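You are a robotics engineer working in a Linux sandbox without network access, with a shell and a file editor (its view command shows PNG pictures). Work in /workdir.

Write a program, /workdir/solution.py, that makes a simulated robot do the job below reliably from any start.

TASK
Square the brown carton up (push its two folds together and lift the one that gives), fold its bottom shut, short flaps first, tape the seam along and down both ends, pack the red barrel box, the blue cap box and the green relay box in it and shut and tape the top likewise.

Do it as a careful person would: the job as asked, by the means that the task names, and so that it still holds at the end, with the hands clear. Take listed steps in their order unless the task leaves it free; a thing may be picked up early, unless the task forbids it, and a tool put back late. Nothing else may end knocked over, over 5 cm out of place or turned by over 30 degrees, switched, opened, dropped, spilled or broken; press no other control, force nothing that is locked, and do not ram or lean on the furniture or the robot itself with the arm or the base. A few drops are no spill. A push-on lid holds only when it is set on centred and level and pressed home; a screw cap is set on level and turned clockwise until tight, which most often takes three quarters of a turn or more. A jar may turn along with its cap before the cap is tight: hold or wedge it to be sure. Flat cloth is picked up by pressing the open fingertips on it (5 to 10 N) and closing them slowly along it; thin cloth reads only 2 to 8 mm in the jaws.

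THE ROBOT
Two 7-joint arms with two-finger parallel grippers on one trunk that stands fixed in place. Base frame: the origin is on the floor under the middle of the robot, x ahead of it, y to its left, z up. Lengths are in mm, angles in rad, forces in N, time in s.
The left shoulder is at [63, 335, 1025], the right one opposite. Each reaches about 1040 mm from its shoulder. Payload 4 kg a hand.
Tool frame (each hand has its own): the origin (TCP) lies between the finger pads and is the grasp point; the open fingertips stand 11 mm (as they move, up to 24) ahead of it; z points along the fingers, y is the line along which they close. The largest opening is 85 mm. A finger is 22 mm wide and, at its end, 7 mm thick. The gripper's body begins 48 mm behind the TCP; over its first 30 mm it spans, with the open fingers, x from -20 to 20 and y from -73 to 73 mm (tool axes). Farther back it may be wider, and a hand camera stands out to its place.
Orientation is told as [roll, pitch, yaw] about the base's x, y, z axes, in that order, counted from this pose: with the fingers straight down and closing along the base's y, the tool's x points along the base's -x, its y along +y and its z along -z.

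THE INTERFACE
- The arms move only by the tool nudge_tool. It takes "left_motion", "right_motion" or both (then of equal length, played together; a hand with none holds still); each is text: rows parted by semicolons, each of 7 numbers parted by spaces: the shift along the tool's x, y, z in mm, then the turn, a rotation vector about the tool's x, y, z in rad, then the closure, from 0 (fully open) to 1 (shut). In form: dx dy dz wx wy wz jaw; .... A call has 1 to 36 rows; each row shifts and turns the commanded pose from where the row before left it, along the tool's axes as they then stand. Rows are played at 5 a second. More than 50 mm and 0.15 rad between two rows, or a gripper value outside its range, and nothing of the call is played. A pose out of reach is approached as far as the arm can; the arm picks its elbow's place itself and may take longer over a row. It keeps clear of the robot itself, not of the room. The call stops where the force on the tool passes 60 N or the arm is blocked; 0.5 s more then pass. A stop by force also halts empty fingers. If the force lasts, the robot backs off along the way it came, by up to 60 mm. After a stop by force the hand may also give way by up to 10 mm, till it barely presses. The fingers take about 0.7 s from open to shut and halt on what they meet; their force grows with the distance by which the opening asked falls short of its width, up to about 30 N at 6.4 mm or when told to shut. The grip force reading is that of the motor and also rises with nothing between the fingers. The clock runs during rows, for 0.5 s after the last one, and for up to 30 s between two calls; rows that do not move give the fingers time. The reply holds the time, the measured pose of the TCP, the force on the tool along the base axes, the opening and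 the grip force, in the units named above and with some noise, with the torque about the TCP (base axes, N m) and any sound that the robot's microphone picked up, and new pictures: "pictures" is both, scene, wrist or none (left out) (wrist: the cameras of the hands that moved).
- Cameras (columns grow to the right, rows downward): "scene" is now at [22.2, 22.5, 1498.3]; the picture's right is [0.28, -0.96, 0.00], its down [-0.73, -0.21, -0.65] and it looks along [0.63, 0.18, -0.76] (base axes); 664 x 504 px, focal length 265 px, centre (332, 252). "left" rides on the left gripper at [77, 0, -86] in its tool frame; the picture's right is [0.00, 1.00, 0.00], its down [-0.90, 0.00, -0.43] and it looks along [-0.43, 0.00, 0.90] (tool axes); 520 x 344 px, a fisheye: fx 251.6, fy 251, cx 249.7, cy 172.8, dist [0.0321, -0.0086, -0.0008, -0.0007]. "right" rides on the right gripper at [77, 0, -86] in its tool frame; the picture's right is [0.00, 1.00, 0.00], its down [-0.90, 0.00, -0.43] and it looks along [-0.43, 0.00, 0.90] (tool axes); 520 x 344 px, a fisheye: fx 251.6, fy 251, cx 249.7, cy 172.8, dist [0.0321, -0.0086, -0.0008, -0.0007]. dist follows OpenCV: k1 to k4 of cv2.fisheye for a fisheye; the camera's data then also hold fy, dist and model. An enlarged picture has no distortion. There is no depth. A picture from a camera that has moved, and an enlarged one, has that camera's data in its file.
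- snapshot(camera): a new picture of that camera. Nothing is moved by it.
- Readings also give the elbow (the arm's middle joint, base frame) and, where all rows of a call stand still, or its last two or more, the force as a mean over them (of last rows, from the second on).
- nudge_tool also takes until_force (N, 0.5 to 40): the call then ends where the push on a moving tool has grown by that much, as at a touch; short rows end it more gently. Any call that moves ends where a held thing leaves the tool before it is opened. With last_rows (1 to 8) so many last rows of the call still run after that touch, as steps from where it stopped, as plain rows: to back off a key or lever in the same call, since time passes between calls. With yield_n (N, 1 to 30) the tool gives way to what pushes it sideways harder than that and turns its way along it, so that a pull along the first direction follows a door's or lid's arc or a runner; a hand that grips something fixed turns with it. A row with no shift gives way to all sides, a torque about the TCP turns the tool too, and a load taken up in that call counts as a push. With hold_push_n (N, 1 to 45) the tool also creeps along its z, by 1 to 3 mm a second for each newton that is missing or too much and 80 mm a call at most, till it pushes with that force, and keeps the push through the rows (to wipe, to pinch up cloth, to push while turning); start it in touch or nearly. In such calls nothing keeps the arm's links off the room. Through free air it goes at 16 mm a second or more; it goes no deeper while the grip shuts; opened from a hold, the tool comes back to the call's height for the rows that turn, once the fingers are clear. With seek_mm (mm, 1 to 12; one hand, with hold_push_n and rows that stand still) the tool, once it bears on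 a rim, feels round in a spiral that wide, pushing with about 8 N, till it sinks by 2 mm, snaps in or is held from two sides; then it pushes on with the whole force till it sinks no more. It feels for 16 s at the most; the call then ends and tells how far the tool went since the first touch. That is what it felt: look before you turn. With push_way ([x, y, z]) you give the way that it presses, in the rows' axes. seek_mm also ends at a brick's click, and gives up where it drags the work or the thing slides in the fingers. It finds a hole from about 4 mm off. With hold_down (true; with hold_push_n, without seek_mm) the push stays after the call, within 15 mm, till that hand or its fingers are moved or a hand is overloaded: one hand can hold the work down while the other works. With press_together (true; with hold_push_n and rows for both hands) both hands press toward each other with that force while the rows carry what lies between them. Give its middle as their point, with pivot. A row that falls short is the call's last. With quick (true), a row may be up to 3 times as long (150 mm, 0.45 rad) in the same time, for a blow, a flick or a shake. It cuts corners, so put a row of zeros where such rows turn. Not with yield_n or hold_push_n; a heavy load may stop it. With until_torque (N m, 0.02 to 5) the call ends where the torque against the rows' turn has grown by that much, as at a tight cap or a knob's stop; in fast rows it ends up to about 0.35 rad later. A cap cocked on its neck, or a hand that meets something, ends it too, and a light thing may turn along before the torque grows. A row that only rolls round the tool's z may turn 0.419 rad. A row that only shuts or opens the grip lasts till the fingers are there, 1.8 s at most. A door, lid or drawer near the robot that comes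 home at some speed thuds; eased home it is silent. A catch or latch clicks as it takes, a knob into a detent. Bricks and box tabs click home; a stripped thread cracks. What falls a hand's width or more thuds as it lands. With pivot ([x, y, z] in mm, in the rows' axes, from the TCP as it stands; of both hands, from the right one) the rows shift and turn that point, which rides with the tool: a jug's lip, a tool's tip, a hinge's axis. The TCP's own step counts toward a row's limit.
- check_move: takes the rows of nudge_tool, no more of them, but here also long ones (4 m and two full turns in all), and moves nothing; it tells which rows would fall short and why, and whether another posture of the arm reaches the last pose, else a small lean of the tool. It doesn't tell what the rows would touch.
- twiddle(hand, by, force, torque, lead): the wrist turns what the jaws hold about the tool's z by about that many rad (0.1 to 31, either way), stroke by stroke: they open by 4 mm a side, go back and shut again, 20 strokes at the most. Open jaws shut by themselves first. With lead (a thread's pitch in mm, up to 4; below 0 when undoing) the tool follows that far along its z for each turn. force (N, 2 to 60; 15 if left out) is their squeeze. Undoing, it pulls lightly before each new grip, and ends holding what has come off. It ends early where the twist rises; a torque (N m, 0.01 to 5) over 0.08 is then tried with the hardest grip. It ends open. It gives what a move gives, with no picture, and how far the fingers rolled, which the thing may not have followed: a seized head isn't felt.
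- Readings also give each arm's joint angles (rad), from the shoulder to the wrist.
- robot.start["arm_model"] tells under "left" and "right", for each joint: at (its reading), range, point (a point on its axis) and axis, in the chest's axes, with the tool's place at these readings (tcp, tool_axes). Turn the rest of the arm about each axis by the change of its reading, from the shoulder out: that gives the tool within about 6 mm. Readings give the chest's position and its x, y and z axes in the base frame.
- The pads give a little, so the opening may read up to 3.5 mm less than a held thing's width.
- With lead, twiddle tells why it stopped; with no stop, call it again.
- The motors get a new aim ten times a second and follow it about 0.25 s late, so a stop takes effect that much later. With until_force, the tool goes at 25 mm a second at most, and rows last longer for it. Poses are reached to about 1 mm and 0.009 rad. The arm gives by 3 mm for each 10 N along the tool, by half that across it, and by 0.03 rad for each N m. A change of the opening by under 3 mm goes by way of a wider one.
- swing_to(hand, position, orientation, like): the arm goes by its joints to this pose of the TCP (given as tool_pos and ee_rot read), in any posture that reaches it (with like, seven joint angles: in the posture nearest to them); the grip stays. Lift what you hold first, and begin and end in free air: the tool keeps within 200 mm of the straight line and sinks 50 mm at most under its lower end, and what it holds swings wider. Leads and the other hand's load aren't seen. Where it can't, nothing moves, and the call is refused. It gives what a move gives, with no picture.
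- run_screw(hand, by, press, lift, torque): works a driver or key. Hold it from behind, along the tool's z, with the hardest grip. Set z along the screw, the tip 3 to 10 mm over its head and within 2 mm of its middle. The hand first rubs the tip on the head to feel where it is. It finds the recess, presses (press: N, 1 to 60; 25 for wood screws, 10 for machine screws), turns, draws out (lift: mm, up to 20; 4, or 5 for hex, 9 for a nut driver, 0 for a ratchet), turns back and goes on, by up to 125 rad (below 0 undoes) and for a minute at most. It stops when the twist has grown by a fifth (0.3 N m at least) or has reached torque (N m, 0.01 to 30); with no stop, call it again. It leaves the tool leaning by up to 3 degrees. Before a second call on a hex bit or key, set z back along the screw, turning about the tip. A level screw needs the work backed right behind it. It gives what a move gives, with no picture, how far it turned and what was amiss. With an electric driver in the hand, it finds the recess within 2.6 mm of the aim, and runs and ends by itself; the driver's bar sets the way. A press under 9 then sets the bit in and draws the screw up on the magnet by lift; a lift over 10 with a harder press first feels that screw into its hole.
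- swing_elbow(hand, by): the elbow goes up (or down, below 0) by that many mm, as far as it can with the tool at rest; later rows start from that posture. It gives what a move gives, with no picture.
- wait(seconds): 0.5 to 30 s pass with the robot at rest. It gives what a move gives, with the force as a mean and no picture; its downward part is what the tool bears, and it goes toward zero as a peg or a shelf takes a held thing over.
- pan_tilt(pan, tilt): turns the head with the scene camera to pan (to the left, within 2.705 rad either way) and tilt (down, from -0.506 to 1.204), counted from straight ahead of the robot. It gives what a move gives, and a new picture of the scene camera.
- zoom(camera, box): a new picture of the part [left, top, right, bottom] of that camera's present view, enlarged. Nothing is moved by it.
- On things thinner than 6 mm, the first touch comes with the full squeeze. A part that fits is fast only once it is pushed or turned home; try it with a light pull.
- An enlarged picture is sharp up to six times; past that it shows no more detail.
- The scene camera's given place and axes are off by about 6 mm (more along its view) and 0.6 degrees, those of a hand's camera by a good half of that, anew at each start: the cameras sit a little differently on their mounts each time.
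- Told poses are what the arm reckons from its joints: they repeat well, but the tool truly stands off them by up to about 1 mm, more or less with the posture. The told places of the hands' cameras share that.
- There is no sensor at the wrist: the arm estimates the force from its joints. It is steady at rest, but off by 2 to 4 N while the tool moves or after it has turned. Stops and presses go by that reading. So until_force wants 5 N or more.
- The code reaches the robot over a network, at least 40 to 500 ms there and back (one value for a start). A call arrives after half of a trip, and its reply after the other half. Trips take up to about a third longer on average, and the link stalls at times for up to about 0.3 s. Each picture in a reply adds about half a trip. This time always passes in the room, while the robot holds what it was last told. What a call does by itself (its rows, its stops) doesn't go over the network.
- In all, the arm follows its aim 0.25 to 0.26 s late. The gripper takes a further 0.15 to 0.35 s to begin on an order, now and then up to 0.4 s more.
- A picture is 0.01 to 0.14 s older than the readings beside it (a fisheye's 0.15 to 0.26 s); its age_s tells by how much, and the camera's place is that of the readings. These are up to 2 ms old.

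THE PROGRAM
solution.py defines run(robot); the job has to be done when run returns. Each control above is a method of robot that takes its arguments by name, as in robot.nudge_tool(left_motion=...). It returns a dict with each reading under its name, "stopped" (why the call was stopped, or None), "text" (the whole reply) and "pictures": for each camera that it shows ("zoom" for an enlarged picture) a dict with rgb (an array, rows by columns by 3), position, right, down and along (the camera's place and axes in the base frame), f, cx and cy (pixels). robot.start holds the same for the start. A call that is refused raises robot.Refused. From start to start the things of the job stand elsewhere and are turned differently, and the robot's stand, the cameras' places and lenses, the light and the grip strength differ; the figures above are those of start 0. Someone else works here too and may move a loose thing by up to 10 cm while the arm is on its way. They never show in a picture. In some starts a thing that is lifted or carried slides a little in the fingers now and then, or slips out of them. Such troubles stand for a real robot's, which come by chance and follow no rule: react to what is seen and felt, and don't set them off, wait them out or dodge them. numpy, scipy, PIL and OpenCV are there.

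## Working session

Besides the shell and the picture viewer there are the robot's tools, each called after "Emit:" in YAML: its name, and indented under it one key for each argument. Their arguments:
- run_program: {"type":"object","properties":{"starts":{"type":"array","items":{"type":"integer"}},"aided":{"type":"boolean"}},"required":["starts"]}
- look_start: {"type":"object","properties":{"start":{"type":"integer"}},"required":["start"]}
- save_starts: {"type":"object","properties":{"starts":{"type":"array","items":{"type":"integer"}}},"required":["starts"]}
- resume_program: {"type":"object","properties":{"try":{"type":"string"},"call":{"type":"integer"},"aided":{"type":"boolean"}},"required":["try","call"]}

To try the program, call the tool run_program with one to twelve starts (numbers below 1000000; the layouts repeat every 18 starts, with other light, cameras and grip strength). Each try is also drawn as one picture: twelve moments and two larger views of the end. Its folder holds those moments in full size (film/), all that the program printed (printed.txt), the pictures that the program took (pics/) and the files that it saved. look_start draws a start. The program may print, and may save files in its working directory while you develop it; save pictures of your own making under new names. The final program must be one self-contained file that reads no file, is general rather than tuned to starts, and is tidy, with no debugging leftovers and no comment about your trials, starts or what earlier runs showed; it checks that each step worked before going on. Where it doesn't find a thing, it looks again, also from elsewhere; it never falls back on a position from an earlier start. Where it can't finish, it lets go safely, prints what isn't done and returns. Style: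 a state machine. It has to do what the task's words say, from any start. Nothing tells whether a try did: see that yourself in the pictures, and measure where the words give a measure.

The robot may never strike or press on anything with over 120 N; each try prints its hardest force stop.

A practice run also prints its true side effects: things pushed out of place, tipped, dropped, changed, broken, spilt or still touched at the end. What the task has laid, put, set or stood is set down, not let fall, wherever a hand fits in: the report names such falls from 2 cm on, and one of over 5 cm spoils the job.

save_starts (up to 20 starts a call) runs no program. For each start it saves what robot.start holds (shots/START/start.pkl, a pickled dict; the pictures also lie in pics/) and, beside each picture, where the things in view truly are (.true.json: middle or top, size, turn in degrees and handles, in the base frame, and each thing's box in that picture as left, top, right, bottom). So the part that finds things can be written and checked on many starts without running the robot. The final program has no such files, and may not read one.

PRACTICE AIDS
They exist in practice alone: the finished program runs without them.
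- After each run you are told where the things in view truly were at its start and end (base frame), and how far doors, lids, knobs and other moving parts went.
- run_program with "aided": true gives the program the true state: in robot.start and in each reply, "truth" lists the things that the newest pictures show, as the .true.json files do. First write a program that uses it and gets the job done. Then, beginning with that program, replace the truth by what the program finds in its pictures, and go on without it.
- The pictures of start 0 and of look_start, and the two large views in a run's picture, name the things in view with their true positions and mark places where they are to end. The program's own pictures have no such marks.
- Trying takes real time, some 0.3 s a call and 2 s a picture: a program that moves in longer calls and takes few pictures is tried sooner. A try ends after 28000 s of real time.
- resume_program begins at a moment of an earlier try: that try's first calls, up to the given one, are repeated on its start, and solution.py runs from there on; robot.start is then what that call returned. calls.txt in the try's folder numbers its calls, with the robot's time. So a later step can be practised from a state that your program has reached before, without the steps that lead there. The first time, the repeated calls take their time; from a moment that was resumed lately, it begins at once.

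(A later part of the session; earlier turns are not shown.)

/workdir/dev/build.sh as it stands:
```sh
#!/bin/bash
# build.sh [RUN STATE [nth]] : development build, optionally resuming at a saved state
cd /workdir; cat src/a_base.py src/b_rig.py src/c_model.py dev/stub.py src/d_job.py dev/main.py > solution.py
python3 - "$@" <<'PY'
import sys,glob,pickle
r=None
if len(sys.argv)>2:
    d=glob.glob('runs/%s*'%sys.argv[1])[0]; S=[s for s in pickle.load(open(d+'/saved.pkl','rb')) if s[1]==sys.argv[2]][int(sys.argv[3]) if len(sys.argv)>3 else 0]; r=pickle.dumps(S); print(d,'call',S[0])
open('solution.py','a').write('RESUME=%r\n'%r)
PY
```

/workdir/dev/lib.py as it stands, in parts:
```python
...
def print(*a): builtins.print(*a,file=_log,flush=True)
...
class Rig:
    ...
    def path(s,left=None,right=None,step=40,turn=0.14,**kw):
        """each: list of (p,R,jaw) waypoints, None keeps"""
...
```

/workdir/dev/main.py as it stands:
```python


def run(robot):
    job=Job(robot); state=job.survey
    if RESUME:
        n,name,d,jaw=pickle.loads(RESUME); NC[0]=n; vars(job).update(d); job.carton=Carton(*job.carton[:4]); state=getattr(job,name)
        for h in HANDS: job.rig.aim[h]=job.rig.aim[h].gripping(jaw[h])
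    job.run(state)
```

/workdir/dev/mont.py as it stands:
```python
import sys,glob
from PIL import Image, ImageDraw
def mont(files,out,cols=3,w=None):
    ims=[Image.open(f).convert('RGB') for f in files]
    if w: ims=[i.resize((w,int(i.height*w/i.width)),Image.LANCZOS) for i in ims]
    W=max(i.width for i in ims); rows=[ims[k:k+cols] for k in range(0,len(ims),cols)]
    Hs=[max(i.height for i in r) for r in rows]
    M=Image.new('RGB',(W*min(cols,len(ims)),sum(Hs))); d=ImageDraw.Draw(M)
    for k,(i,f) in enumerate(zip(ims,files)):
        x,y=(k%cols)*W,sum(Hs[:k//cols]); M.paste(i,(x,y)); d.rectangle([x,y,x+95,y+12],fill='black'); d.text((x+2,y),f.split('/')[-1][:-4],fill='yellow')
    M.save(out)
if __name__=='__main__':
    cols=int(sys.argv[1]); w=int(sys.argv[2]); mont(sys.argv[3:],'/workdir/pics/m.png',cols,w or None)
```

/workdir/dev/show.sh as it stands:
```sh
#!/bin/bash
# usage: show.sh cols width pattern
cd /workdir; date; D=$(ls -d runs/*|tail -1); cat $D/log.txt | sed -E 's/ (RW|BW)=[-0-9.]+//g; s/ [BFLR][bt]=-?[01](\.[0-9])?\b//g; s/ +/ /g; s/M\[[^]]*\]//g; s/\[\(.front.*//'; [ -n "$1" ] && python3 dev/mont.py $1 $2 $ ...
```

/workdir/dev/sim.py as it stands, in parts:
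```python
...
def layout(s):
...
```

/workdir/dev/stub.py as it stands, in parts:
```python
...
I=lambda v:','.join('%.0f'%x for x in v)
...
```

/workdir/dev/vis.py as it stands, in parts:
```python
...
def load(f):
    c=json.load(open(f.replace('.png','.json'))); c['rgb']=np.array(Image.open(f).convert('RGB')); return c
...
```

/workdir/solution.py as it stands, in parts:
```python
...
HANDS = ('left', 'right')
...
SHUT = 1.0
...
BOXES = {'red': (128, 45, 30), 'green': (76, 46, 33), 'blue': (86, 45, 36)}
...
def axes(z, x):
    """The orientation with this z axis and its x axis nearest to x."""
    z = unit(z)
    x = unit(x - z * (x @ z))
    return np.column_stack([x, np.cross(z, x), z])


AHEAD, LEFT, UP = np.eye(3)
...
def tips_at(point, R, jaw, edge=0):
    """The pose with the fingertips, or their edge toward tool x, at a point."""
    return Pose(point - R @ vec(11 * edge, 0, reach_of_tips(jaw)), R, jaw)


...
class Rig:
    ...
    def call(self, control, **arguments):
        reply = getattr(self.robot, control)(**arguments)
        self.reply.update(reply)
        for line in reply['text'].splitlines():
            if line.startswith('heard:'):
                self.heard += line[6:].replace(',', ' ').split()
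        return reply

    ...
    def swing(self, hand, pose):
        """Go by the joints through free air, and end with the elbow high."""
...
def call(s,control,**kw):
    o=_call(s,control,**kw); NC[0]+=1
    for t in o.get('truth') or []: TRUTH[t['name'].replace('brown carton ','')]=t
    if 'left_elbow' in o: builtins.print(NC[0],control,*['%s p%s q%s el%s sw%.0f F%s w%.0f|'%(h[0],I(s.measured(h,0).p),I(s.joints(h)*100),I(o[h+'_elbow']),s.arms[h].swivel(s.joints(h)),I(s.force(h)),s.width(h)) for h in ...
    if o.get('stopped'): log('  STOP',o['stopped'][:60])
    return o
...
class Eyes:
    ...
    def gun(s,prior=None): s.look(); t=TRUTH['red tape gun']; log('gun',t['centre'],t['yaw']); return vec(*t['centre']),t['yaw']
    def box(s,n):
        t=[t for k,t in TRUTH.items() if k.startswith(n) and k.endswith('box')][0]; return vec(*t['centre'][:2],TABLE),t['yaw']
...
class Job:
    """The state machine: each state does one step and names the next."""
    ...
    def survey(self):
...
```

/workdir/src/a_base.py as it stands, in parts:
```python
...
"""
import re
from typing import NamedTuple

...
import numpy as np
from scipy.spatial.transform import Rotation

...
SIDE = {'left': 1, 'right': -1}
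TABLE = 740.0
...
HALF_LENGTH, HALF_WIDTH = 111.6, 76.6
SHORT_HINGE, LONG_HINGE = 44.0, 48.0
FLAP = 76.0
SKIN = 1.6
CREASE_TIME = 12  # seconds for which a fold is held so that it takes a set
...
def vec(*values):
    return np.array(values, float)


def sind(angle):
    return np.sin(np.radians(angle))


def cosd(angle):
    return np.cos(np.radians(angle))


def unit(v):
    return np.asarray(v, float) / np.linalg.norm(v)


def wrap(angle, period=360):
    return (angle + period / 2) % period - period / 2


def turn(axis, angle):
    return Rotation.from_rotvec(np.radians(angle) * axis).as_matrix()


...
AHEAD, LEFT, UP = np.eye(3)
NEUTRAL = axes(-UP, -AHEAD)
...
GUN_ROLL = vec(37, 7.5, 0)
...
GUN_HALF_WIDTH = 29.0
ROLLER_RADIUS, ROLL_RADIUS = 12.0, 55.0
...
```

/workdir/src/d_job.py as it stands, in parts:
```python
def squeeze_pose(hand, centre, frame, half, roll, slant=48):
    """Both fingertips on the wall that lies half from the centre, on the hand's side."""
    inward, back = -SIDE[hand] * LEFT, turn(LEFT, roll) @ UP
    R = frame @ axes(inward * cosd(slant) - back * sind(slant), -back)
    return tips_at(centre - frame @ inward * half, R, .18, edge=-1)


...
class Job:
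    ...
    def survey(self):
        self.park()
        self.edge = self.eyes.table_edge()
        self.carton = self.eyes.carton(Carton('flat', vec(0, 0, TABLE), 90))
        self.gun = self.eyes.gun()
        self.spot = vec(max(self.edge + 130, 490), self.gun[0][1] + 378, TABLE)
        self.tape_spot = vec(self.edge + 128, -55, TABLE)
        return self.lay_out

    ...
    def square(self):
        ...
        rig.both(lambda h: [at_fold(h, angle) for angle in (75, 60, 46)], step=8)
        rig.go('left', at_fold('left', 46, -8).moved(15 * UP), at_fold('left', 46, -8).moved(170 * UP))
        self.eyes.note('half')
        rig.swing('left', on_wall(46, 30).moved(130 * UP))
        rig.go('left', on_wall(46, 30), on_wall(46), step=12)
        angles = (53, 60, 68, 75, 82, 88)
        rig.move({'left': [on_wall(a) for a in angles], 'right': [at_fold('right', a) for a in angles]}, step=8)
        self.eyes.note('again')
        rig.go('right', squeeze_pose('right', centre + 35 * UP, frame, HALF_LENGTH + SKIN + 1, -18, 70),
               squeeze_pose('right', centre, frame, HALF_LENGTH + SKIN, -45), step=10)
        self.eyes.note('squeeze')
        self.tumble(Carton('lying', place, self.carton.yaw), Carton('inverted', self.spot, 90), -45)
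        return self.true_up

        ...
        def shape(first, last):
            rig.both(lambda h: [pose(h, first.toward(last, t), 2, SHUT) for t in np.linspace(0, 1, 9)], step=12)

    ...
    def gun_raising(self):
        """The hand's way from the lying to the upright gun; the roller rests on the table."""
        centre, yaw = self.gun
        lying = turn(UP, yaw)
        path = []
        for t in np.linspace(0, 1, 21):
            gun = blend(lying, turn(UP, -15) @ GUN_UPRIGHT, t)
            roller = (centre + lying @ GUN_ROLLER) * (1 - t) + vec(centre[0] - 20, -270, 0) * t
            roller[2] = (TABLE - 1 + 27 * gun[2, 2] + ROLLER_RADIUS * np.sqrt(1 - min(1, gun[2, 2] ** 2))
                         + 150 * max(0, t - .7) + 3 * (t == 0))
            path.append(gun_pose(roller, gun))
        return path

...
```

```bash
cd /workdir && python3 - <<'E'
p='/workdir/src/d_job.py'; s=open(p).read()
s=s.replace("HALF_LENGTH + SKIN + 1, -18, 70),","HALF_LENGTH + SKIN + 1, 12, 70),\n               squeeze_pose('right', centre + 10 * UP, frame, HALF_LENGTH + SKIN + 1, 0),")
s=s.replace("max(self.edge + 130, 490)","max(self.edge + 128, 508)")
s=s.replace("inward, back = -SIDE[hand] * LEFT, turn(LEFT, roll) @ UP","inward, back = -SIDE[hand] * LEFT, turn(LEFT, roll - (centre[0] - 510) / 12) @ UP")
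open(p,'w').write(s)
E
time python3 dev/sim.py; sed -n '231p;237p' src/d_job.py
```

```text
0 n300/13  gap=-3(fold_long:231) leaf=8(tape:286)
1 n291/9  gap=-3(fold_long:231) leaf=-7(tape:286) handle_x=41(tape:300)
2 n301/13  gap=-3(fold_long:231)
3 n297/11  near=10(tape:300) gap=-3(fold_long:231) leaf=5(tape:286)
4 n294/9  near=10(tape:300) gap=-3(fold_long:231) leaf=-3(tape:286)
5 n291/8  gap=-3(fold_long:231) leaf=15(tape:286) handle_x=41(tape:300)
6 n291/9  near=10(tape:300) gap=-3(fold_long:231) leaf=-3(tape:286)
7 n294/9  j6l=3(fold_long:237) lim6r=1(tape:309) gap=-3(fold_long:231) handle_x=8(tape:300)
8 n293/10  j6l=4(pack:352) gap=-3(fold_long:231) wall=27(survey:41) leaf=-7(tape:286) handle_x=41(tape:300)
9 n295/10  near=10(tape:300) gap=-3(fold_long:231)
10 n293/15 FAIL lay_gun_down a pose is out of reach of the right arm line [315] lim6l=2(turn_over:329) far=7(turn_over:329) lim6r=0(take_gun:265) gap=-3(fold_long:231) leaf=18(tape:286)
11 n297/12  near=10(tape:300) gap=-3(fold_long:231) leaf=14(tape:286)
12 n294/9  near=10(tape:300) gap=-3(fold_long:231)
13 n292/9  near=10(tape:300) gap=-3(fold_long:231) leaf=-3(tape:286)
14 n295/9  j6l=3(fold_long:237) lim6r=1(tape:309) gap=-3(fold_long:231) leaf=-3(tape:286) handle_x=8(tape:300)
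15 n295/11  gap=-3(fold_long:231) leaf=8(tape:286)
16 n294/10  near=10(tape:300) gap=-3(fold_long:231) leaf=13(tape:286)
17 n293/9  near=10(tape:300) gap=-3(fold_long:231) leaf=18(tape:286)
            rig.go('right', *(pose('right', a) for a in np.linspace(0, begun, 9)), step=3)
        rig.move({h: [pose(h, a, -a / 18) for a in np.linspace(0, 90, 12)] for h in HANDS[:1 if begun else 2]}, step=12)
real	0m30.999s
user	0m59.502s
sys	0m0.235s
```

```bash
cd /workdir && sed -i 's/vec(centre\[0\] - 20, -270, 0)/vec(min(centre[0], 540), -265, 0)/' src/d_job.py && cat dev/vis.py && cat > /tmp/col.py <<'E'
import sys,pickle; sys.path.insert(0,'/workdir/dev')
from sim import *
def proj(c,P):
    d=np.array(P)-c['position']; z=d@c['along']; return c['cx']+c['f']*(d@c['right'])/z,c['cy']+c['f']*(d@c['down'])/z
for n in range(18):
    T=layout(n); c=pickle.load(open(W+f'shots/{n}/start.pkl','rb'))['pictures']['scene']; im=c['rgb']
    def at(P):
        u,v=proj(c,P); return np.median(im[int(v)-1:int(v)+2,int(u)-1:int(u)+2].reshape(-1,3),0)
    g=T['red tape gun']['centre']; C=vec(*T['brown carton']['centre']); A=turn(UP,T['brown carton']['yaw']+90)
    print(n,'table',I(at((g[0]-180,g[1]+800,740))),I(at((g[0]+300,g[1]+800,740))),'floor',I(at((g[0]-260,g[1]+600,740))),'carton',I(at(C+A@vec(-90,70,8))),I(at(C+A@vec(-90,-200,8))))
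E
python3 /tmp/col.py
```

```text
import numpy as np, json, cv2
from PIL import Image
def load(f):
    c=json.load(open(f.replace('.png','.json'))); c['rgb']=np.array(Image.open(f).convert('RGB')); return c
def project(c,P):
    d=np.asarray(P,float)-np.array(c['position'])
    x,y,z=d@np.array(c['right']),d@np.array(c['down']),d@np.array(c['along'])
    if c.get('model')=='fisheye':
        r=np.hypot(x,y)+1e-9; th=np.arctan2(r,z); k=c['dist']; td=th*(1+k[0]*th**2+k[1]*th**4+k[2]*th**6+k[3]*th**8)
        return np.stack([c['cx']+c['f']*td*x/r, c['cy']+c['fy']*td*y/r],-1)
    return np.stack([c['cx']+c['f']*x/z, c['cy']+c.get('fy',c['f'])*y/z],-1)
def ortho(c,o,ex,ey,xr,yr,s,grid=10):
    xs=np.arange(xr[0],xr[1],1/s); ys=np.arange(yr[1],yr[0],-1/s)
    P=np.array(o,float)+xs[None,:,None]*np.array(ex)+ys[:,None,None]*np.array(ey)
    uv=(project(c,P)-0.5).astype(np.float32)
    im=cv2.remap(c['rgb'],uv[...,0],uv[...,1],cv2.INTER_CUBIC)
    if grid:
        ov=im.copy()
        for x in range(int(np.ceil(xr[0]/grid))*grid,int(xr[1]),grid):
            u=int((x-xr[0])*s); cv2.line(ov,(u,0),(u,im.shape[0]),(0,255,255),1); cv2.putText(im,str(x),(u+1,10),0,0.35,(0,0,255)); cv2.putText(ov,str(x),(u+1,10),0,0.35,(0,0,255))
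        for y in range(int(np.ceil(yr[0]/grid))*grid,int(yr[1]),grid):
            v=int((yr[1]-y)*s); cv2.line(ov,(0,v),(im.shape[1],v),(0,255,255),1); cv2.putText(im,str(y),(0,v-1),0,0.35,(0,0,255)); cv2.putText(ov,str(y),(0,v-1),0,0.35,(0,0,255))
        im=cv2.addWeighted(im,0.7,ov,0.3,0)
    return im
0 table 100,115,126 100,114,124 floor 75,91,99 carton 100,91,72 108,97,76
1 table 146,149,146 143,147,143 floor 76,83,83 carton 147,118,84 156,128,88
2 table 122,133,143 147,157,166 floor 74,85,93 carton 140,120,94 142,123,96
3 table 157,169,178 5,7,7 floor 88,100,106 carton 157,137,107 173,151,119
4 table 117,128,141 123,134,146 floor 64,72,79 carton 105,90,71 118,100,81
5 table 162,170,166 165,173,169 floor 87,97,95 carton 147,123,88 160,135,94
6 table 116,123,125 23,27,28 floor 83,93,94 carton 140,117,87 149,125,91
7 table 155,155,161 147,147,153 floor 76,80,84 carton 140,110,83 159,128,97
8 table 139,148,162 119,124,136 floor 88,102,112 carton 160,167,177 160,137,108
9 table 132,152,165 141,161,175 floor 74,89,98 carton 119,109,89 127,115,93
10 table 73,92,105 9,13,17 floor 48,63,73 carton 76,75,63 79,78,64
11 table 139,138,137 145,144,142 floor 68,72,71 carton 132,105,74 142,114,80
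12 table 141,147,153 164,168,173 floor 100,109,114 carton 144,119,89 157,131,97
13 table 123,130,136 127,132,138 floor 73,82,85 carton 137,116,87 154,129,100
14 table 142,145,145 14,15,16 floor 81,87,87 carton 134,108,78 144,117,84
15 table 141,145,150 24,23,26 floor 68,76,80 carton 155,124,92 163,133,98
16 table 153,147,146 170,164,162 floor 99,100,100 carton 160,124,89 164,128,92
17 table 125,141,155 131,147,160 floor 72,85,94 carton 123,109,88 132,117,93
```

```bash
cd /workdir && cat > dev/x_look.py <<'E'

def run(robot):
    job=Job(robot); rig=job.rig; job.survey(); e=job.eyes; c=job.carton; D=[]
    def z(P,mm,tag):
        cam=rig.reply['pictures'].get('scene') or job.cam; job.cam=cam
        d=P-cam['position']; zz=d@cam['along']; u,v=cam['cx']+cam['f']*(d@cam['right'])/zz,cam['cy']+cam['f']*(d@cam['down'])/zz; h=max(42,mm*cam['f']/zz)
        D.append((tag,rig.call('zoom',camera='scene',box=[u-h*1.32,v-h,u+h*1.32,v+h])))
    z(c.place-75*LEFT,200,'flat'); z(job.gun[0],150,'gun')
    for n in BOXES: z(e.box(n)[0],100,n)
    for x,zz in((40,30),(-120,30),(-170,220)):
        for h in HANDS: rig.swing(h,tips_at(c.place+vec(x,-75+SIDE[h]*120,zz),axes(-UP,AHEAD),SHUT))
        z(c.place+vec(x,-75,zz),130,'tips')
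    pickle.dump(D,open('data.pkl','wb'))
E
dev/build.sh; cat dev/x_look.py >> solution.py
```

```text
(no output)
```

Emit:
run_program:
  starts: [10]
  aided: true

```text
start 10: the program ran to its end; ended at 37 s after 21 calls; force stops 0; side effects: none; picture: runs/044_start10/film.png
truly, at the start (base frame, mm): brown carton middle [626.0, -5.0, 742.0], turned -75.0 degrees; red barrel box middle [527.0, 199.0, 755.0], turned -140.0 degrees; brown carton inside top [586.0, -16.0, 818.0], turned -75.0 degrees; blue cap box middle [683.0, 193.0, 758.0], turned 76.0 degrees; green relay box middle [681.0, 364.0, 756.0], turned 117.0 degrees; brown carton back bottom flap middle [583.0, -172.0, 751.0], turned to 0.0 degrees (shut 90.0, open 0.0); brown carton back wall middle [666.0, -149.0, 751.0], turned to 178.0 degrees (shut 90.0, open 0.0); brown carton front bottom flap middle [543.0, -28.0, 742.0], turned to 0.0 degrees (shut 90.0, open 0.0); brown carton left bottom flap middle [537.0, 7.0, 748.0], turned to 0.0 degrees (shut 90.0, open 0.0); brown carton left wall middle [617.0, 29.0, 748.0], turned to 2.0 degrees (shut 90.0, open 0.0); brown carton back top flap middle [749.0, -126.0, 751.0], turned to 0.0 degrees (shut 90.0, open 0.0); red tape gun middle [659.0, -381.0, 769.0], turned 10.0 degrees; brown carton front top flap middle [709.0, 18.0, 742.0], turned to 0.0 degrees (shut 90.0, open 0.0); brown carton left top flap middle [696.0, 51.0, 748.0], turned to 0.0 degrees (shut 90.0, open 0.0)
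truly, at the end (base frame, mm): brown carton middle [626.0, -5.0, 742.0], turned -75.0 degrees; red barrel box middle [527.0, 199.0, 755.0], turned -140.0 degrees; brown carton inside top [586.0, -16.0, 818.0], turned -75.0 degrees; blue cap box middle [683.0, 193.0, 758.0], turned 76.0 degrees; green relay box middle [681.0, 364.0, 756.0], turned 117.0 degrees; brown carton left bottom flap middle [537.0, 7.0, 748.0], turned to 0.0 degrees (shut 90.0, open 0.0); brown carton front bottom flap middle [543.0, -28.0, 742.0], turned to 0.0 degrees (shut 90.0, open 0.0); brown carton back bottom flap middle [583.0, -172.0, 751.0], turned to 0.0 degrees (shut 90.0, open 0.0); brown carton right bottom flap middle [596.0, -205.0, 744.0], turned to -0.0 degrees (shut 90.0, open 0.0); brown carton left wall middle [617.0, 29.0, 748.0], turned to 2.0 degrees (shut 90.0, open 0.0); brown carton back wall middle [666.0, -149.0, 751.0], turned to 178.0 degrees (shut 90.0, open 0.0); brown carton left top flap middle [696.0, 51.0, 748.0], turned to 0.0 degrees (shut 90.0, open 0.0); brown carton front top flap middle [709.0, 18.0, 742.0], turned to 0.0 degrees (shut 90.0, open 0.0); red tape gun middle [659.0, -381.0, 769.0], turned 10.0 degrees; brown carton back top flap middle [749.0, -126.0, 751.0], turned to 0.0 degrees (shut 90.0, open 0.0)
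truly, parts that move: brown carton back bottom flap turns from 90 (shut) to 0 (open) degrees: 0 at the start, 0 to 0 on the way, 0 at the end; brown carton back wall turns from 90 (shut) to 0 (open) degrees: 178 at the start, 178 to 178 on the way, 178 at the end; brown carton front bottom flap turns from 90 (shut) to 0 (open) degrees: 0 at the start, 0 to 0 on the way, 0 at the end; brown carton left bottom flap turns from 90 (shut) to 0 (open) degrees: 0 at the start, 0 to 0 on the way, 0 at the end; brown carton left wall turns from 90 (shut) to 0 (open) degrees: 2 at the start, 2 to 2 on the way, 2 at the end; brown carton back top flap turns from 90 (shut) to 0 (open) degrees: 0 at the start, 0 to 0 on the way, 0 at the end; brown carton front top flap turns from 90 (shut) to 0 (open) degrees: 0 at the start, 0 to 0 on the way, 0 at the end; brown carton left top flap turns from 90 (shut) to 0 (open) degrees: 0 at the start, 0 to 0 on the way, 0 at the end
```

```bash
cd /workdir && dev/show.sh 3 500 zoom
```

```text
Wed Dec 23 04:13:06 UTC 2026
seen flat [626. -5. 0.] yaw 105.0 shear 0.0
gun [659.0, -381.0, 769.0] 10.0
```

View /workdir/pics/m.png

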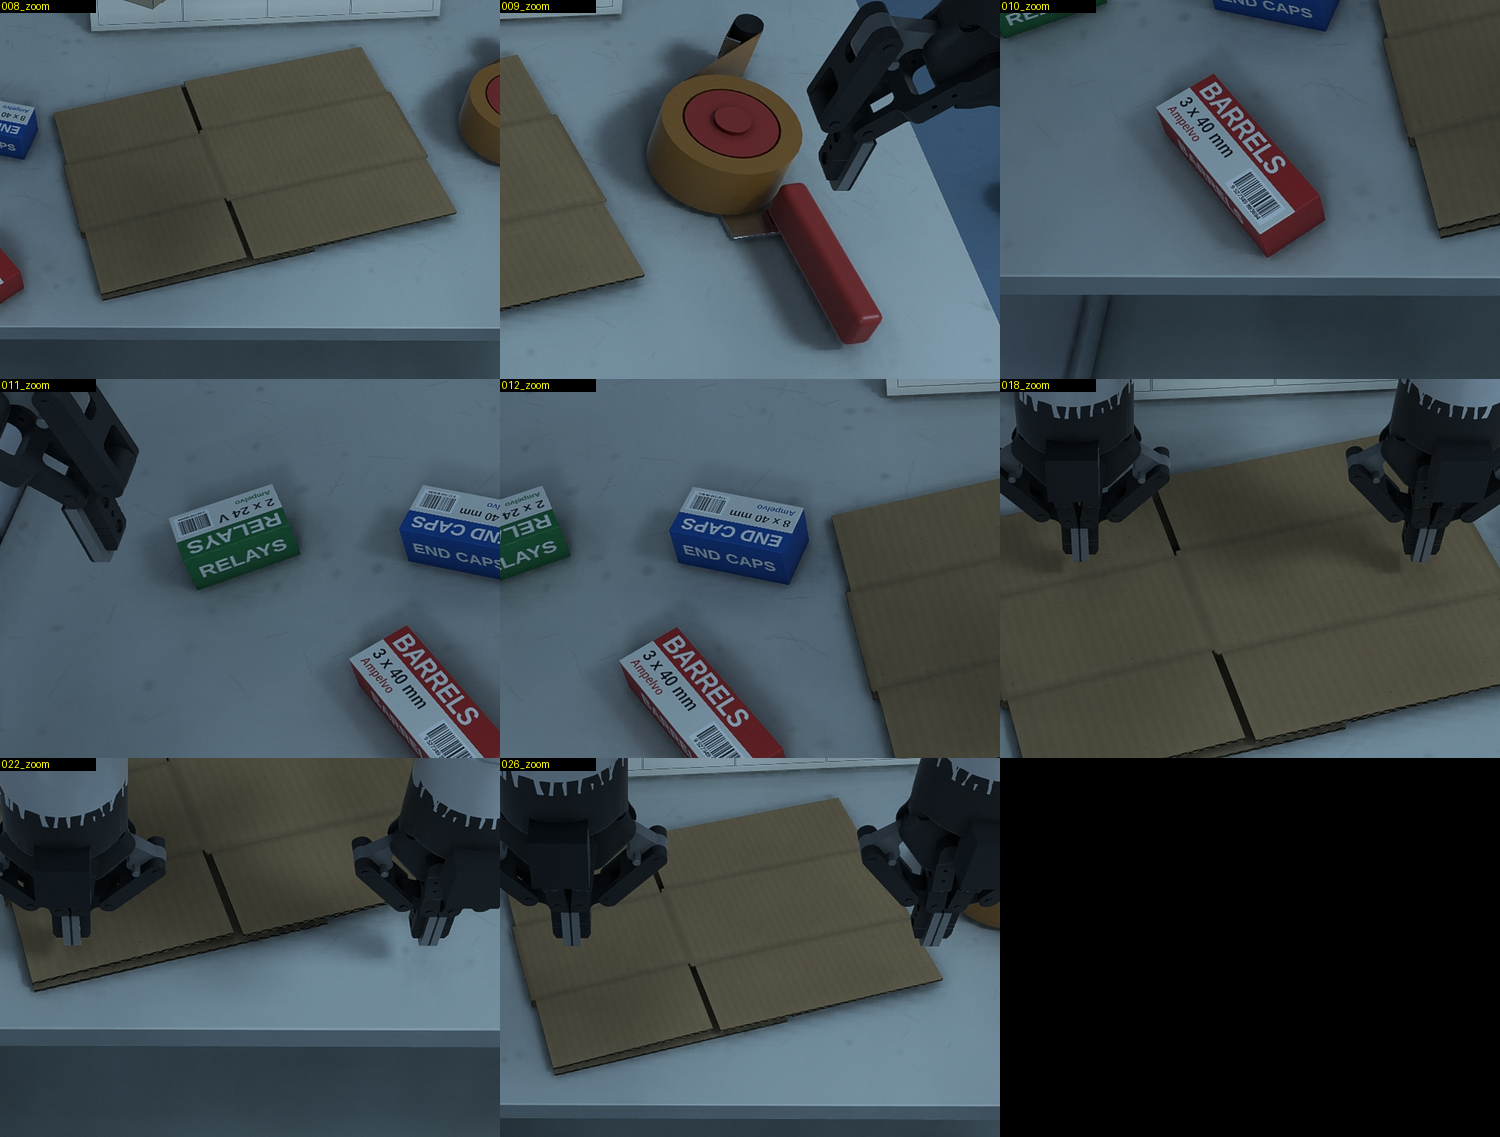

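```bash
cd /workdir && cat > src/c_model.py <<'E'


def corners(xs, ys, zs):
    return np.array(list(itertools.product(xs, ys, zs)), float)


class Carton(NamedTuple):
    """Where the carton is and what shape it has."""
    stance: str  # lying, inverted (bottom up), on end or upright
    place: np.ndarray  # the middle of the side that it rests on
    yaw: float  # the direction of its long walls
    shear: float = 0  # how far the tube is from square
    short: float = 0  # how far the upper short flaps are folded
    long: float = 0  # how far the upper long flaps are folded

    colour = 'brown'

    def heading(self):
        """How far it is turned from facing the robot, ready to be tumbled."""
        return self.yaw - 90 * (self.stance == 'lying')

    def extent(self):
        """Its half sizes ahead, to the left and downward, ready to be tumbled."""
        length, width, tube = HALF_LENGTH + SKIN, HALF_WIDTH + SKIN, LONG_HINGE + FLAP
        return vec(*{'lying': (tube, length, width),
                     'inverted': (length, width, tube),
                     'on end': (LONG_HINGE + SKIN, width, length),
                     'upright': (length, width, LONG_HINGE + SKIN)}[self.stance])

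    def frame(self):
        return turn(UP, self.yaw)

    def across(self):
        return vec(sind(self.shear), cosd(self.shear), 0)

    def point(self, x, y, z):
        """A point given along, across and up from the middle of the tube."""
        return self.place + self.frame() @ vec(x, y, z + self.extent()[2])

    def toward(self, other, t):
        return Carton(self.stance, *(a + (b - a) * t for a, b in zip(self[1:], other[1:])))

    def solids(self, eye):
        if self.stance == 'lying':
            wall = corners((-FOLD, FOLD), (-LONG_HINGE - FLAP, LONG_HINGE + FLAP), (0, 5))
            parts = [np.vstack([wall, wall + SHORT_WALL * vec(-sind(self.shear), 0, cosd(self.shear))])]
        elif self.stance == 'on end':
            ahead, left, down = self.extent()
            parts = [corners((-ahead, LONG_HINGE + FLAP - 2), (-left, left), (0, 2 * down))]
        else:
            along, across = (HALF_LENGTH + SKIN) * AHEAD, (HALF_WIDTH + SKIN) * self.across()
            middle = self.extent()[2]
            parts = [corners((-1, 1), (-1, 1), (0, middle + LONG_HINGE)) @ (along, across, UP)]
            for out, edge, hinge, angle in ((along, across, SHORT_HINGE, self.short),
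                                            (across, along, LONG_HINGE, self.long)):
                for wall in (out, -out):
                    flap = UP * cosd(angle) - unit(wall) * sind(angle)
                    parts.append(corners((-.98, .98), (0, FLAP), (1,))
                                 @ (edge, flap, wall + UP * (middle + hinge)))
        return [self.place + part @ self.frame().T for part in parts]


class Box(NamedTuple):
    """One of the boxes to be packed."""
    colour: str
    place: np.ndarray  # the middle of the side that it rests on
    yaw: float
    roll: float = 0  # about its length, from lying label up

    def size(self):
        """Its length, width and height as it lies."""
        return np.abs(turn(AHEAD, self.roll) @ BOXES[self.colour])

    def solids(self, eye):
        """Its coloured faces that are in view: the sides and a band of the label."""
        R = turn(UP, self.yaw) @ turn(AHEAD, self.roll)
        centre, both = self.place + UP * self.size()[2] / 2, (-.5, .5)
        faces = [(UP, corners(both, (.08, .5), (.5,))), (-UP, corners(both, both, (-.5,)))]
        for side in both:
            faces += [(side * AHEAD, corners((side,), both, both)), (side * LEFT, corners(both, (side,), both))]
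        faces = [(R @ normal, centre + face * BOXES[self.colour] @ R.T) for normal, face in faces]
        return [face for normal, face in faces if normal @ (eye - face[0]) > 0]


class Gun(NamedTuple):
    """The tape gun, lying on its side."""
    place: np.ndarray
    yaw: float
    roll: float = 0

    colour = 'orange and red'

    def frame(self):
        return turn(UP, self.yaw) @ turn(AHEAD, self.roll)

    def point(self, offset):
        return self.place + GUN_HALF_WIDTH * UP + offset @ self.frame().T

    def solids(self, eye):
        roll = [(ROLL_RADIUS * cosd(a), ROLL_RADIUS * sind(a), z) for a in range(0, 360, 15) for z in (-24, 24)]
        return [self.point(GUN_ROLL + roll), self.point(corners((-153, -28), (-27, -7), (-15, 15)))]
E
cat > src/d_eyes.py <<'E'


class View:
    """A picture of the scene camera."""

    # Middle and half width of the hue, and the least saturation.
    COLOURS = {'brown': (32, 18, .2), 'orange and red': (15, 30, .57), 'tape': (32, 18, .54),
               'red': (0, 16, .35), 'green': (130, 45, .3), 'blue': (222, 25, .35)}

    def __init__(self, picture, white, offset):
        self.rgb = cv2.GaussianBlur(np.float32(picture['rgb'] / white), (0, 0), .8)
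        self.f, self.centre = picture['f'], vec(picture['cx'], picture['cy']) - .5
        self.told = vec(*picture['position']), np.array([picture[k] for k in ('right', 'down', 'along')])
        self.correct(offset)
        self.clear = np.ones(self.rgb.shape[:2], np.uint8)  # where no arm is in the way

    def correct(self, offset):
        """Shift and turn the camera from its told place."""
        self.eye = self.told[0] + offset[:3]
        self.R = self.told[1] @ turn(offset[3:], 1).T

    def project(self, points):
        local = (points - self.eye) @ self.R.T
        return self.centre + self.f * local[..., :2] / np.maximum(local[..., 2:], 50)

    def lift(self, pixel, z):
        """The point at the height z that a pixel shows."""
        ray = np.r_[(pixel - self.centre) / self.f, 1] @ self.R
        return self.eye + ray * (z - self.eye[2]) / min(ray[2], -.05)

    def scale(self, point):
        """Pixels to the millimetre."""
        return self.f / ((point - self.eye) @ self.R[2])

    def sample(self, image, points):
        pixels = np.float32(self.project(points))
        return cv2.remap(image, pixels[..., 0], pixels[..., 1], cv2.INTER_LINEAR)

    def draw(self, solids):
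        canvas = np.zeros_like(self.clear)
        for solid in solids:
            cv2.fillConvexPoly(canvas, cv2.convexHull(np.int32(self.project(solid) * 16)), 1, shift=4)
        return canvas

    def mask(self, colour):
        middle, half, least = self.COLOURS[colour]
        hue, saturation, value = cv2.split(cv2.cvtColor(self.rgb, cv2.COLOR_RGB2HSV))
        return ((np.abs(wrap(hue - middle)) < half) & (saturation > least) & (value > .06)) * self.clear

    def fit(self, guesses, free=()):
        """The thing whose outline covers its colour best, and the share that does not fit.

        The place, the yaw and the fields named in free are varied from the best guesses.
        """
        scale = self.scale(guesses[0].place)
        mask = cv2.morphologyEx(self.mask(guesses[0].colour), cv2.MORPH_CLOSE, disc(3 * scale))
        signed = np.float32(2 * mask - 1.) * self.clear
        evidence = cv2.GaussianBlur(signed, (0, 0), max(1, 1.5 * scale))

        def varied(thing, steps):
            turned = {name: getattr(thing, name) + step for name, step in zip(('yaw', *free), steps[2:])}
            return thing._replace(place=thing.place + vec(*steps[:2], 0), **turned)

        def loss(thing):
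            return -np.vdot(evidence, np.float32(self.draw(thing.solids(self.eye)))) / scale ** 2

        def refined(thing):
            for size in (12, -3):
                simplex = size * np.eye(len(free) + 4)[:, 1:]
                thing = varied(thing, minimize(
                    lambda steps: loss(varied(thing, steps)) + np.linalg.norm(steps), simplex[0],
                    method='Nelder-Mead', options={'initial_simplex': simplex, 'xatol': .3, 'fatol': 20}).x)
            return thing

        best = min(map(refined, sorted(guesses, key=loss)[:4]), key=loss)
        inside = self.draw(best.solids(self.eye))
        around = cv2.dilate(inside, disc(10 * scale)) - inside
        wrong = np.sum(inside * (signed < 0)) + np.sum(around * (signed > 0))
        return best, wrong / max(np.sum(inside * self.clear), 1)


def disc(radius):
    return cv2.getStructuringElement(cv2.MORPH_ELLIPSE, (2 * round(radius) + 1,) * 2)
E
python3 - <<'E'
p='/workdir/src/a_base.py'; s=open(p).read()
s=s.replace("import re\n","import itertools\nimport re\n").replace("from scipy.spatial","from scipy.optimize import least_squares, minimize\nfrom scipy.spatial")
s=s.replace("FLAP = 76.0\n","FOLD, SHORT_WALL = 110.0, 150.0\nFLAP = 76.0\n")
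open(p,'w').write(s)
E
cat > dev/t_fit.py <<'E'
import pickle,time,sys
for f in ('a_base','b_rig','c_model','d_eyes'): exec(open(f'/workdir/src/{f}.py').read())
np.set_printoptions(precision=1,suppress=True)
D=pickle.load(open(sys.argv[1]+'/data.pkl','rb')); T={t['name']:t for _,r in D for t in r['truth']}
import glob
rgb=cv2.imread(sorted(glob.glob(sys.argv[1]+'/pics/*scene.png'))[1])[...,::-1]; low=rgb.min(2); white=np.median(rgb[low>=np.percentile(low,85)],0); print(white)
obs=[]
for tag,r in D:
    if tag!='tips': continue
    v=View(r['pictures']['zoom'],white,np.zeros(6))
    for h in HANDS:
        R=Rotation.from_euler('xyz',r[h+'_ee_rot']).as_matrix()@NEUTRAL; tip=vec(*r[h+'_tool_pos'])+24*R[:,2]
        m=v.draw([tip+c@R.T for c in (corners((-11,11),(-7,7),(0,-40)),corners((-7.5,7.5),(-15,15),(-3,-60)))])
        px=np.int32(v.project(tip)); n=int(16*v.scale(tip)); t=m[px[1]-n:px[1]+n,px[0]-int(n*1.5):px[0]+int(n*1.5)]
        S=cv2.matchTemplate(1-v.mask('brown'),t,cv2.TM_SQDIFF); yy,xx=np.indices(S.shape); S+=1e6*(np.hypot(xx+int(n*1.5)-px[0],yy+n-px[1])>3*n)
        mn,_,loc,_=cv2.minMaxLoc(S); d=vec(*loc)+(int(n*1.5),n)-px; print(h,tip,d/v.scale(tip),round(mn/t.size,3))
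        if mn/t.size<.1: obs.append((v,tip,v.project(tip)+d))
def res(o):
    out=[o/(6,6,6,.6,.6,.6)]
    for v,tip,px in obs: v.correct(o); out.append((v.project(tip)-px)/v.scale(tip)/.7)
    return np.concatenate(out)
s=least_squares(res,np.zeros(6)); print(s.x,s.fun); out=[]
for tag,r in D[:5]:
    v=View(r['pictures']['zoom'],white,s.x); t=T[{'flat':'brown carton','gun':'red tape gun','red':'red barrel box','blue':'blue cap box','green':'green relay box'}[tag]]; P=vec(*t['centre'][:2],TABLE)
    g=Carton('lying',P,t['yaw']+180,88) if tag=='flat' else Gun(P,t['yaw']) if tag=='gun' else Box(tag,P,t['yaw'])
    t0=time.time(); f,m=v.fit([g._replace(place=P+vec(8,-8,0),yaw=g.yaw+8)]); print(tag,f.place-P,round(f.yaw-g.yaw,1),round(m,3),round(time.time()-t0,2))
    im=np.uint8(np.clip(v.rgb*200,0,255)); cv2.drawContours(im,cv2.findContours(v.draw(f.solids(v.eye)),1,1)[0],-1,(255,255,0)); cv2.drawContours(im,cv2.findContours(v.mask(f.colour),1,1)[0],-1,(0,255,255)); out.append(im)
cv2.imwrite('/workdir/pics/m.png',np.hstack(out[:2])[...,::-1])
E
python3 dev/t_fit.py runs/044_start10
```

```text
[109. 134. 154.]Traceback (most recent call last):
  File "/workdir/dev/t_fit.py", line 12, in <module>
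    R=Rotation.from_euler('xyz',r[h+'_ee_rot']).as_matrix()@NEUTRAL; tip=vec(*r[h+'_tool_pos'])+24*R[:,2]
                                ~^^^^^^^^^^^^^
KeyError: 'left_ee_rot'
```

View /workdir/pics/m.png

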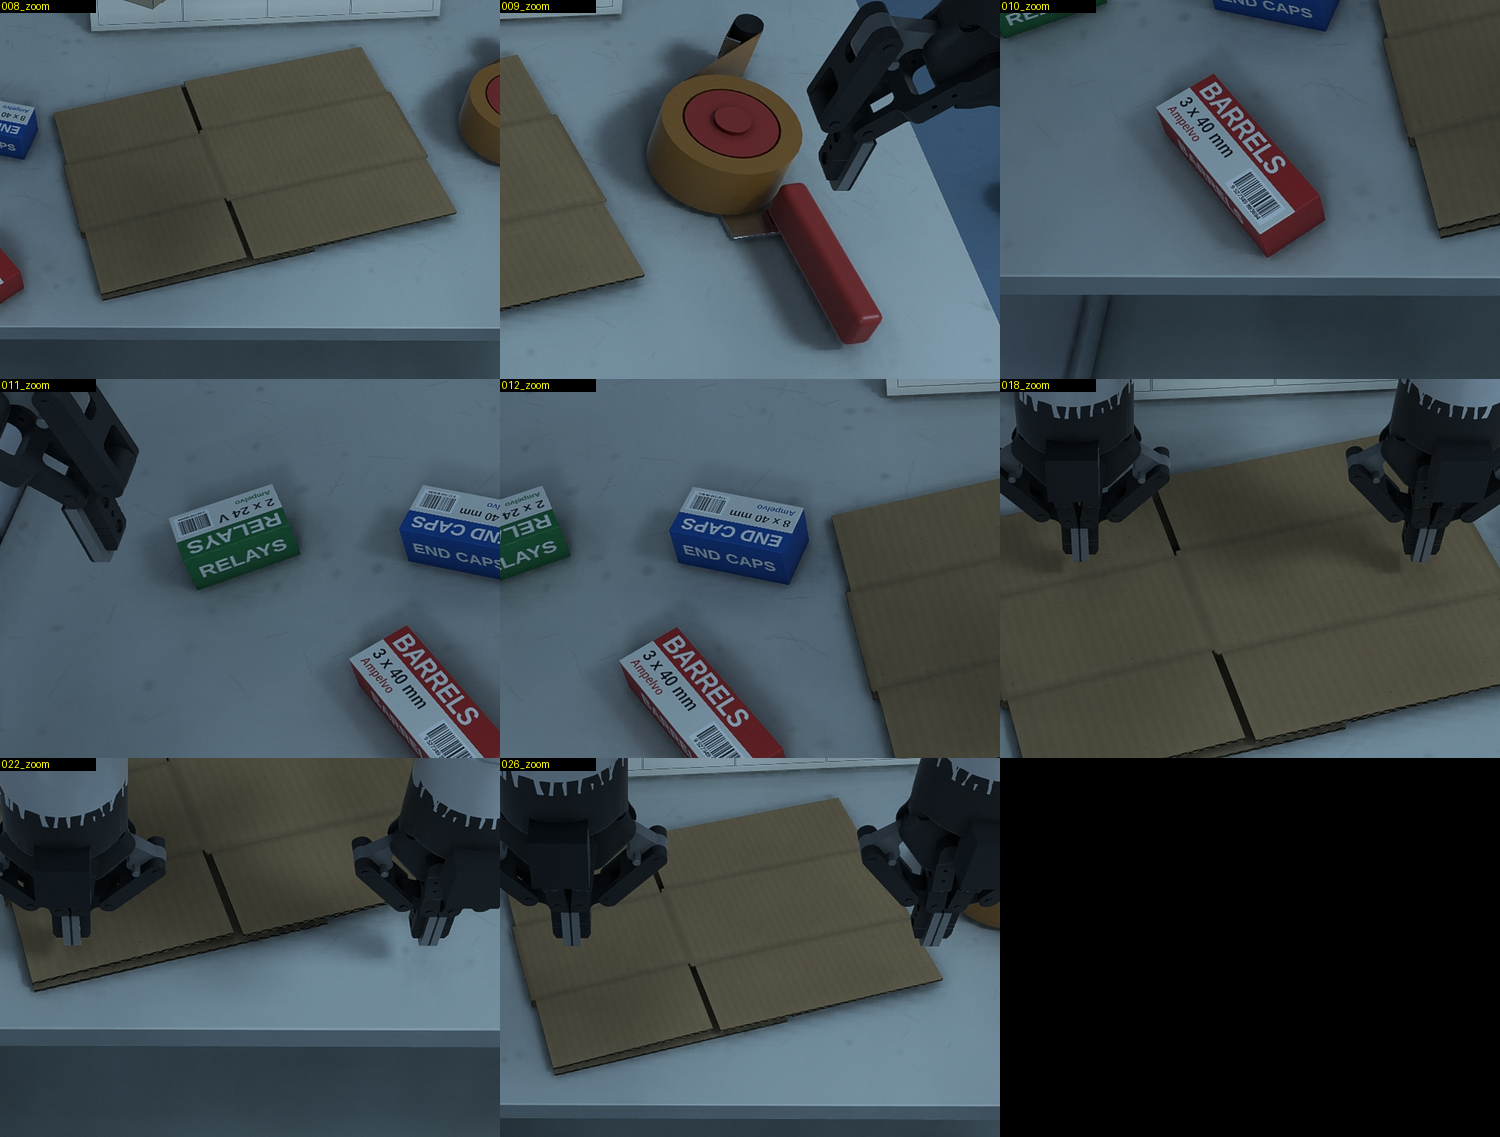

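```bash
cd /workdir && python3 - <<'E'
p='dev/t_fit.py'; s=open(p).read()
s=s.replace("for tag,r in D:\n    if tag!='tips': continue","for (tag,r),(x,zz) in zip(D[5:],((40,30),(-120,30),(-170,220))):")
s=s.replace("R=Rotation.from_euler('xyz',r[h+'_ee_rot']).as_matrix()@NEUTRAL; tip=vec(*r[h+'_tool_pos'])+24*R[:,2]","R=axes(-UP,AHEAD); tip=vec(*T['brown carton']['centre'][:2],TABLE)+vec(x,-75+SIDE[h]*120,zz)")
open(p,'w').write(s)
E
python3 dev/t_fit.py runs/044_start10
```

```text
[109. 134. 154.]
left [666.  40. 770.] [ -1.6 -14.6] 0.108
right [ 666. -200.  770.] [  1.6 -14.6] 0.135
left [506.  40. 770.] [ -3.1 -11.9] 0.107
right [ 506. -200.  770.] [-22.2 -40.8] 0.317
left [456.  40. 960.] [ -3.1 -10.9] 0.105
right [ 456. -200.  960.] [ 7.2 -5.2] 0.199
[0. 0. 0. 0. 0. 0.] [0. 0. 0. 0. 0. 0.]
flat [14.6  1.1  0. ] 1.0 0.028 0.04
gun [14.8 -3.8  0. ] 0.7 0.089 0.06
red [10.6  5.2  0. ] -0.0 0.07 0.05
green [16.7  9.8  0. ] 0.2 0.024 0.04
blue [16.2  6.1  0. ] -0.7 0.021 0.06
```

```bash
cd /workdir && python3 - <<'E'
p='dev/t_fit.py'; s=open(p).read()
s=s.replace("obs=[]","obs=[]; tips=[]").replace("        if mn/t.size<.1:","""        c=cv2.resize(np.uint8(np.clip(v.rgb*300,0,255))[loc[1]:loc[1]+t.shape[0],loc[0]:loc[0]+t.shape[1]],(330,220),interpolation=2); cv2.drawContours(c,cv2.findContours(cv2.resize(t,(330,220),interpolation=0),1,1)[0],-1,(255,255,0)); cv2.drawContours(c,cv2.findContours(cv2.resize(v.mask('brown')[loc[1]:loc[1]+t.shape[0],loc[0]:loc[0]+t.shape[1]],(330,220),interpolation=0),1,1)[0],-1,(0,255,255)); tips.append(c)
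        if mn/t.size<.15:""").replace("np.hstack(out[:2])[...,::-1]","np.vstack([np.hstack(out[:2])[:,:1320],np.hstack([tips[i] for i in (0,1,2,4)])])[...,::-1]")
open(p,'w').write(s)
E
python3 dev/t_fit.py runs/044_start10 | tail -6
```

```text
[ 4.7 -5.  -9.8  0.1  0.7  0.2] [ 0.8 -0.8 -1.6  0.2  1.1  0.4 -0.2 -0.1 -0.6  0.4  1.  -0.3 -0.  -0. ]
flat [-2.6  1.5  0. ] 1.1 0.027 0.05
gun [-3.4  4.5  0. ] 0.7 0.127 0.08
red [-4.  -0.2  0. ] 0.0 0.069 0.08
green [-3.7 -0.2  0. ] 0.9 0.041 0.06
blue [-3.9  0.6  0. ] -0.0 0.04 0.06
```

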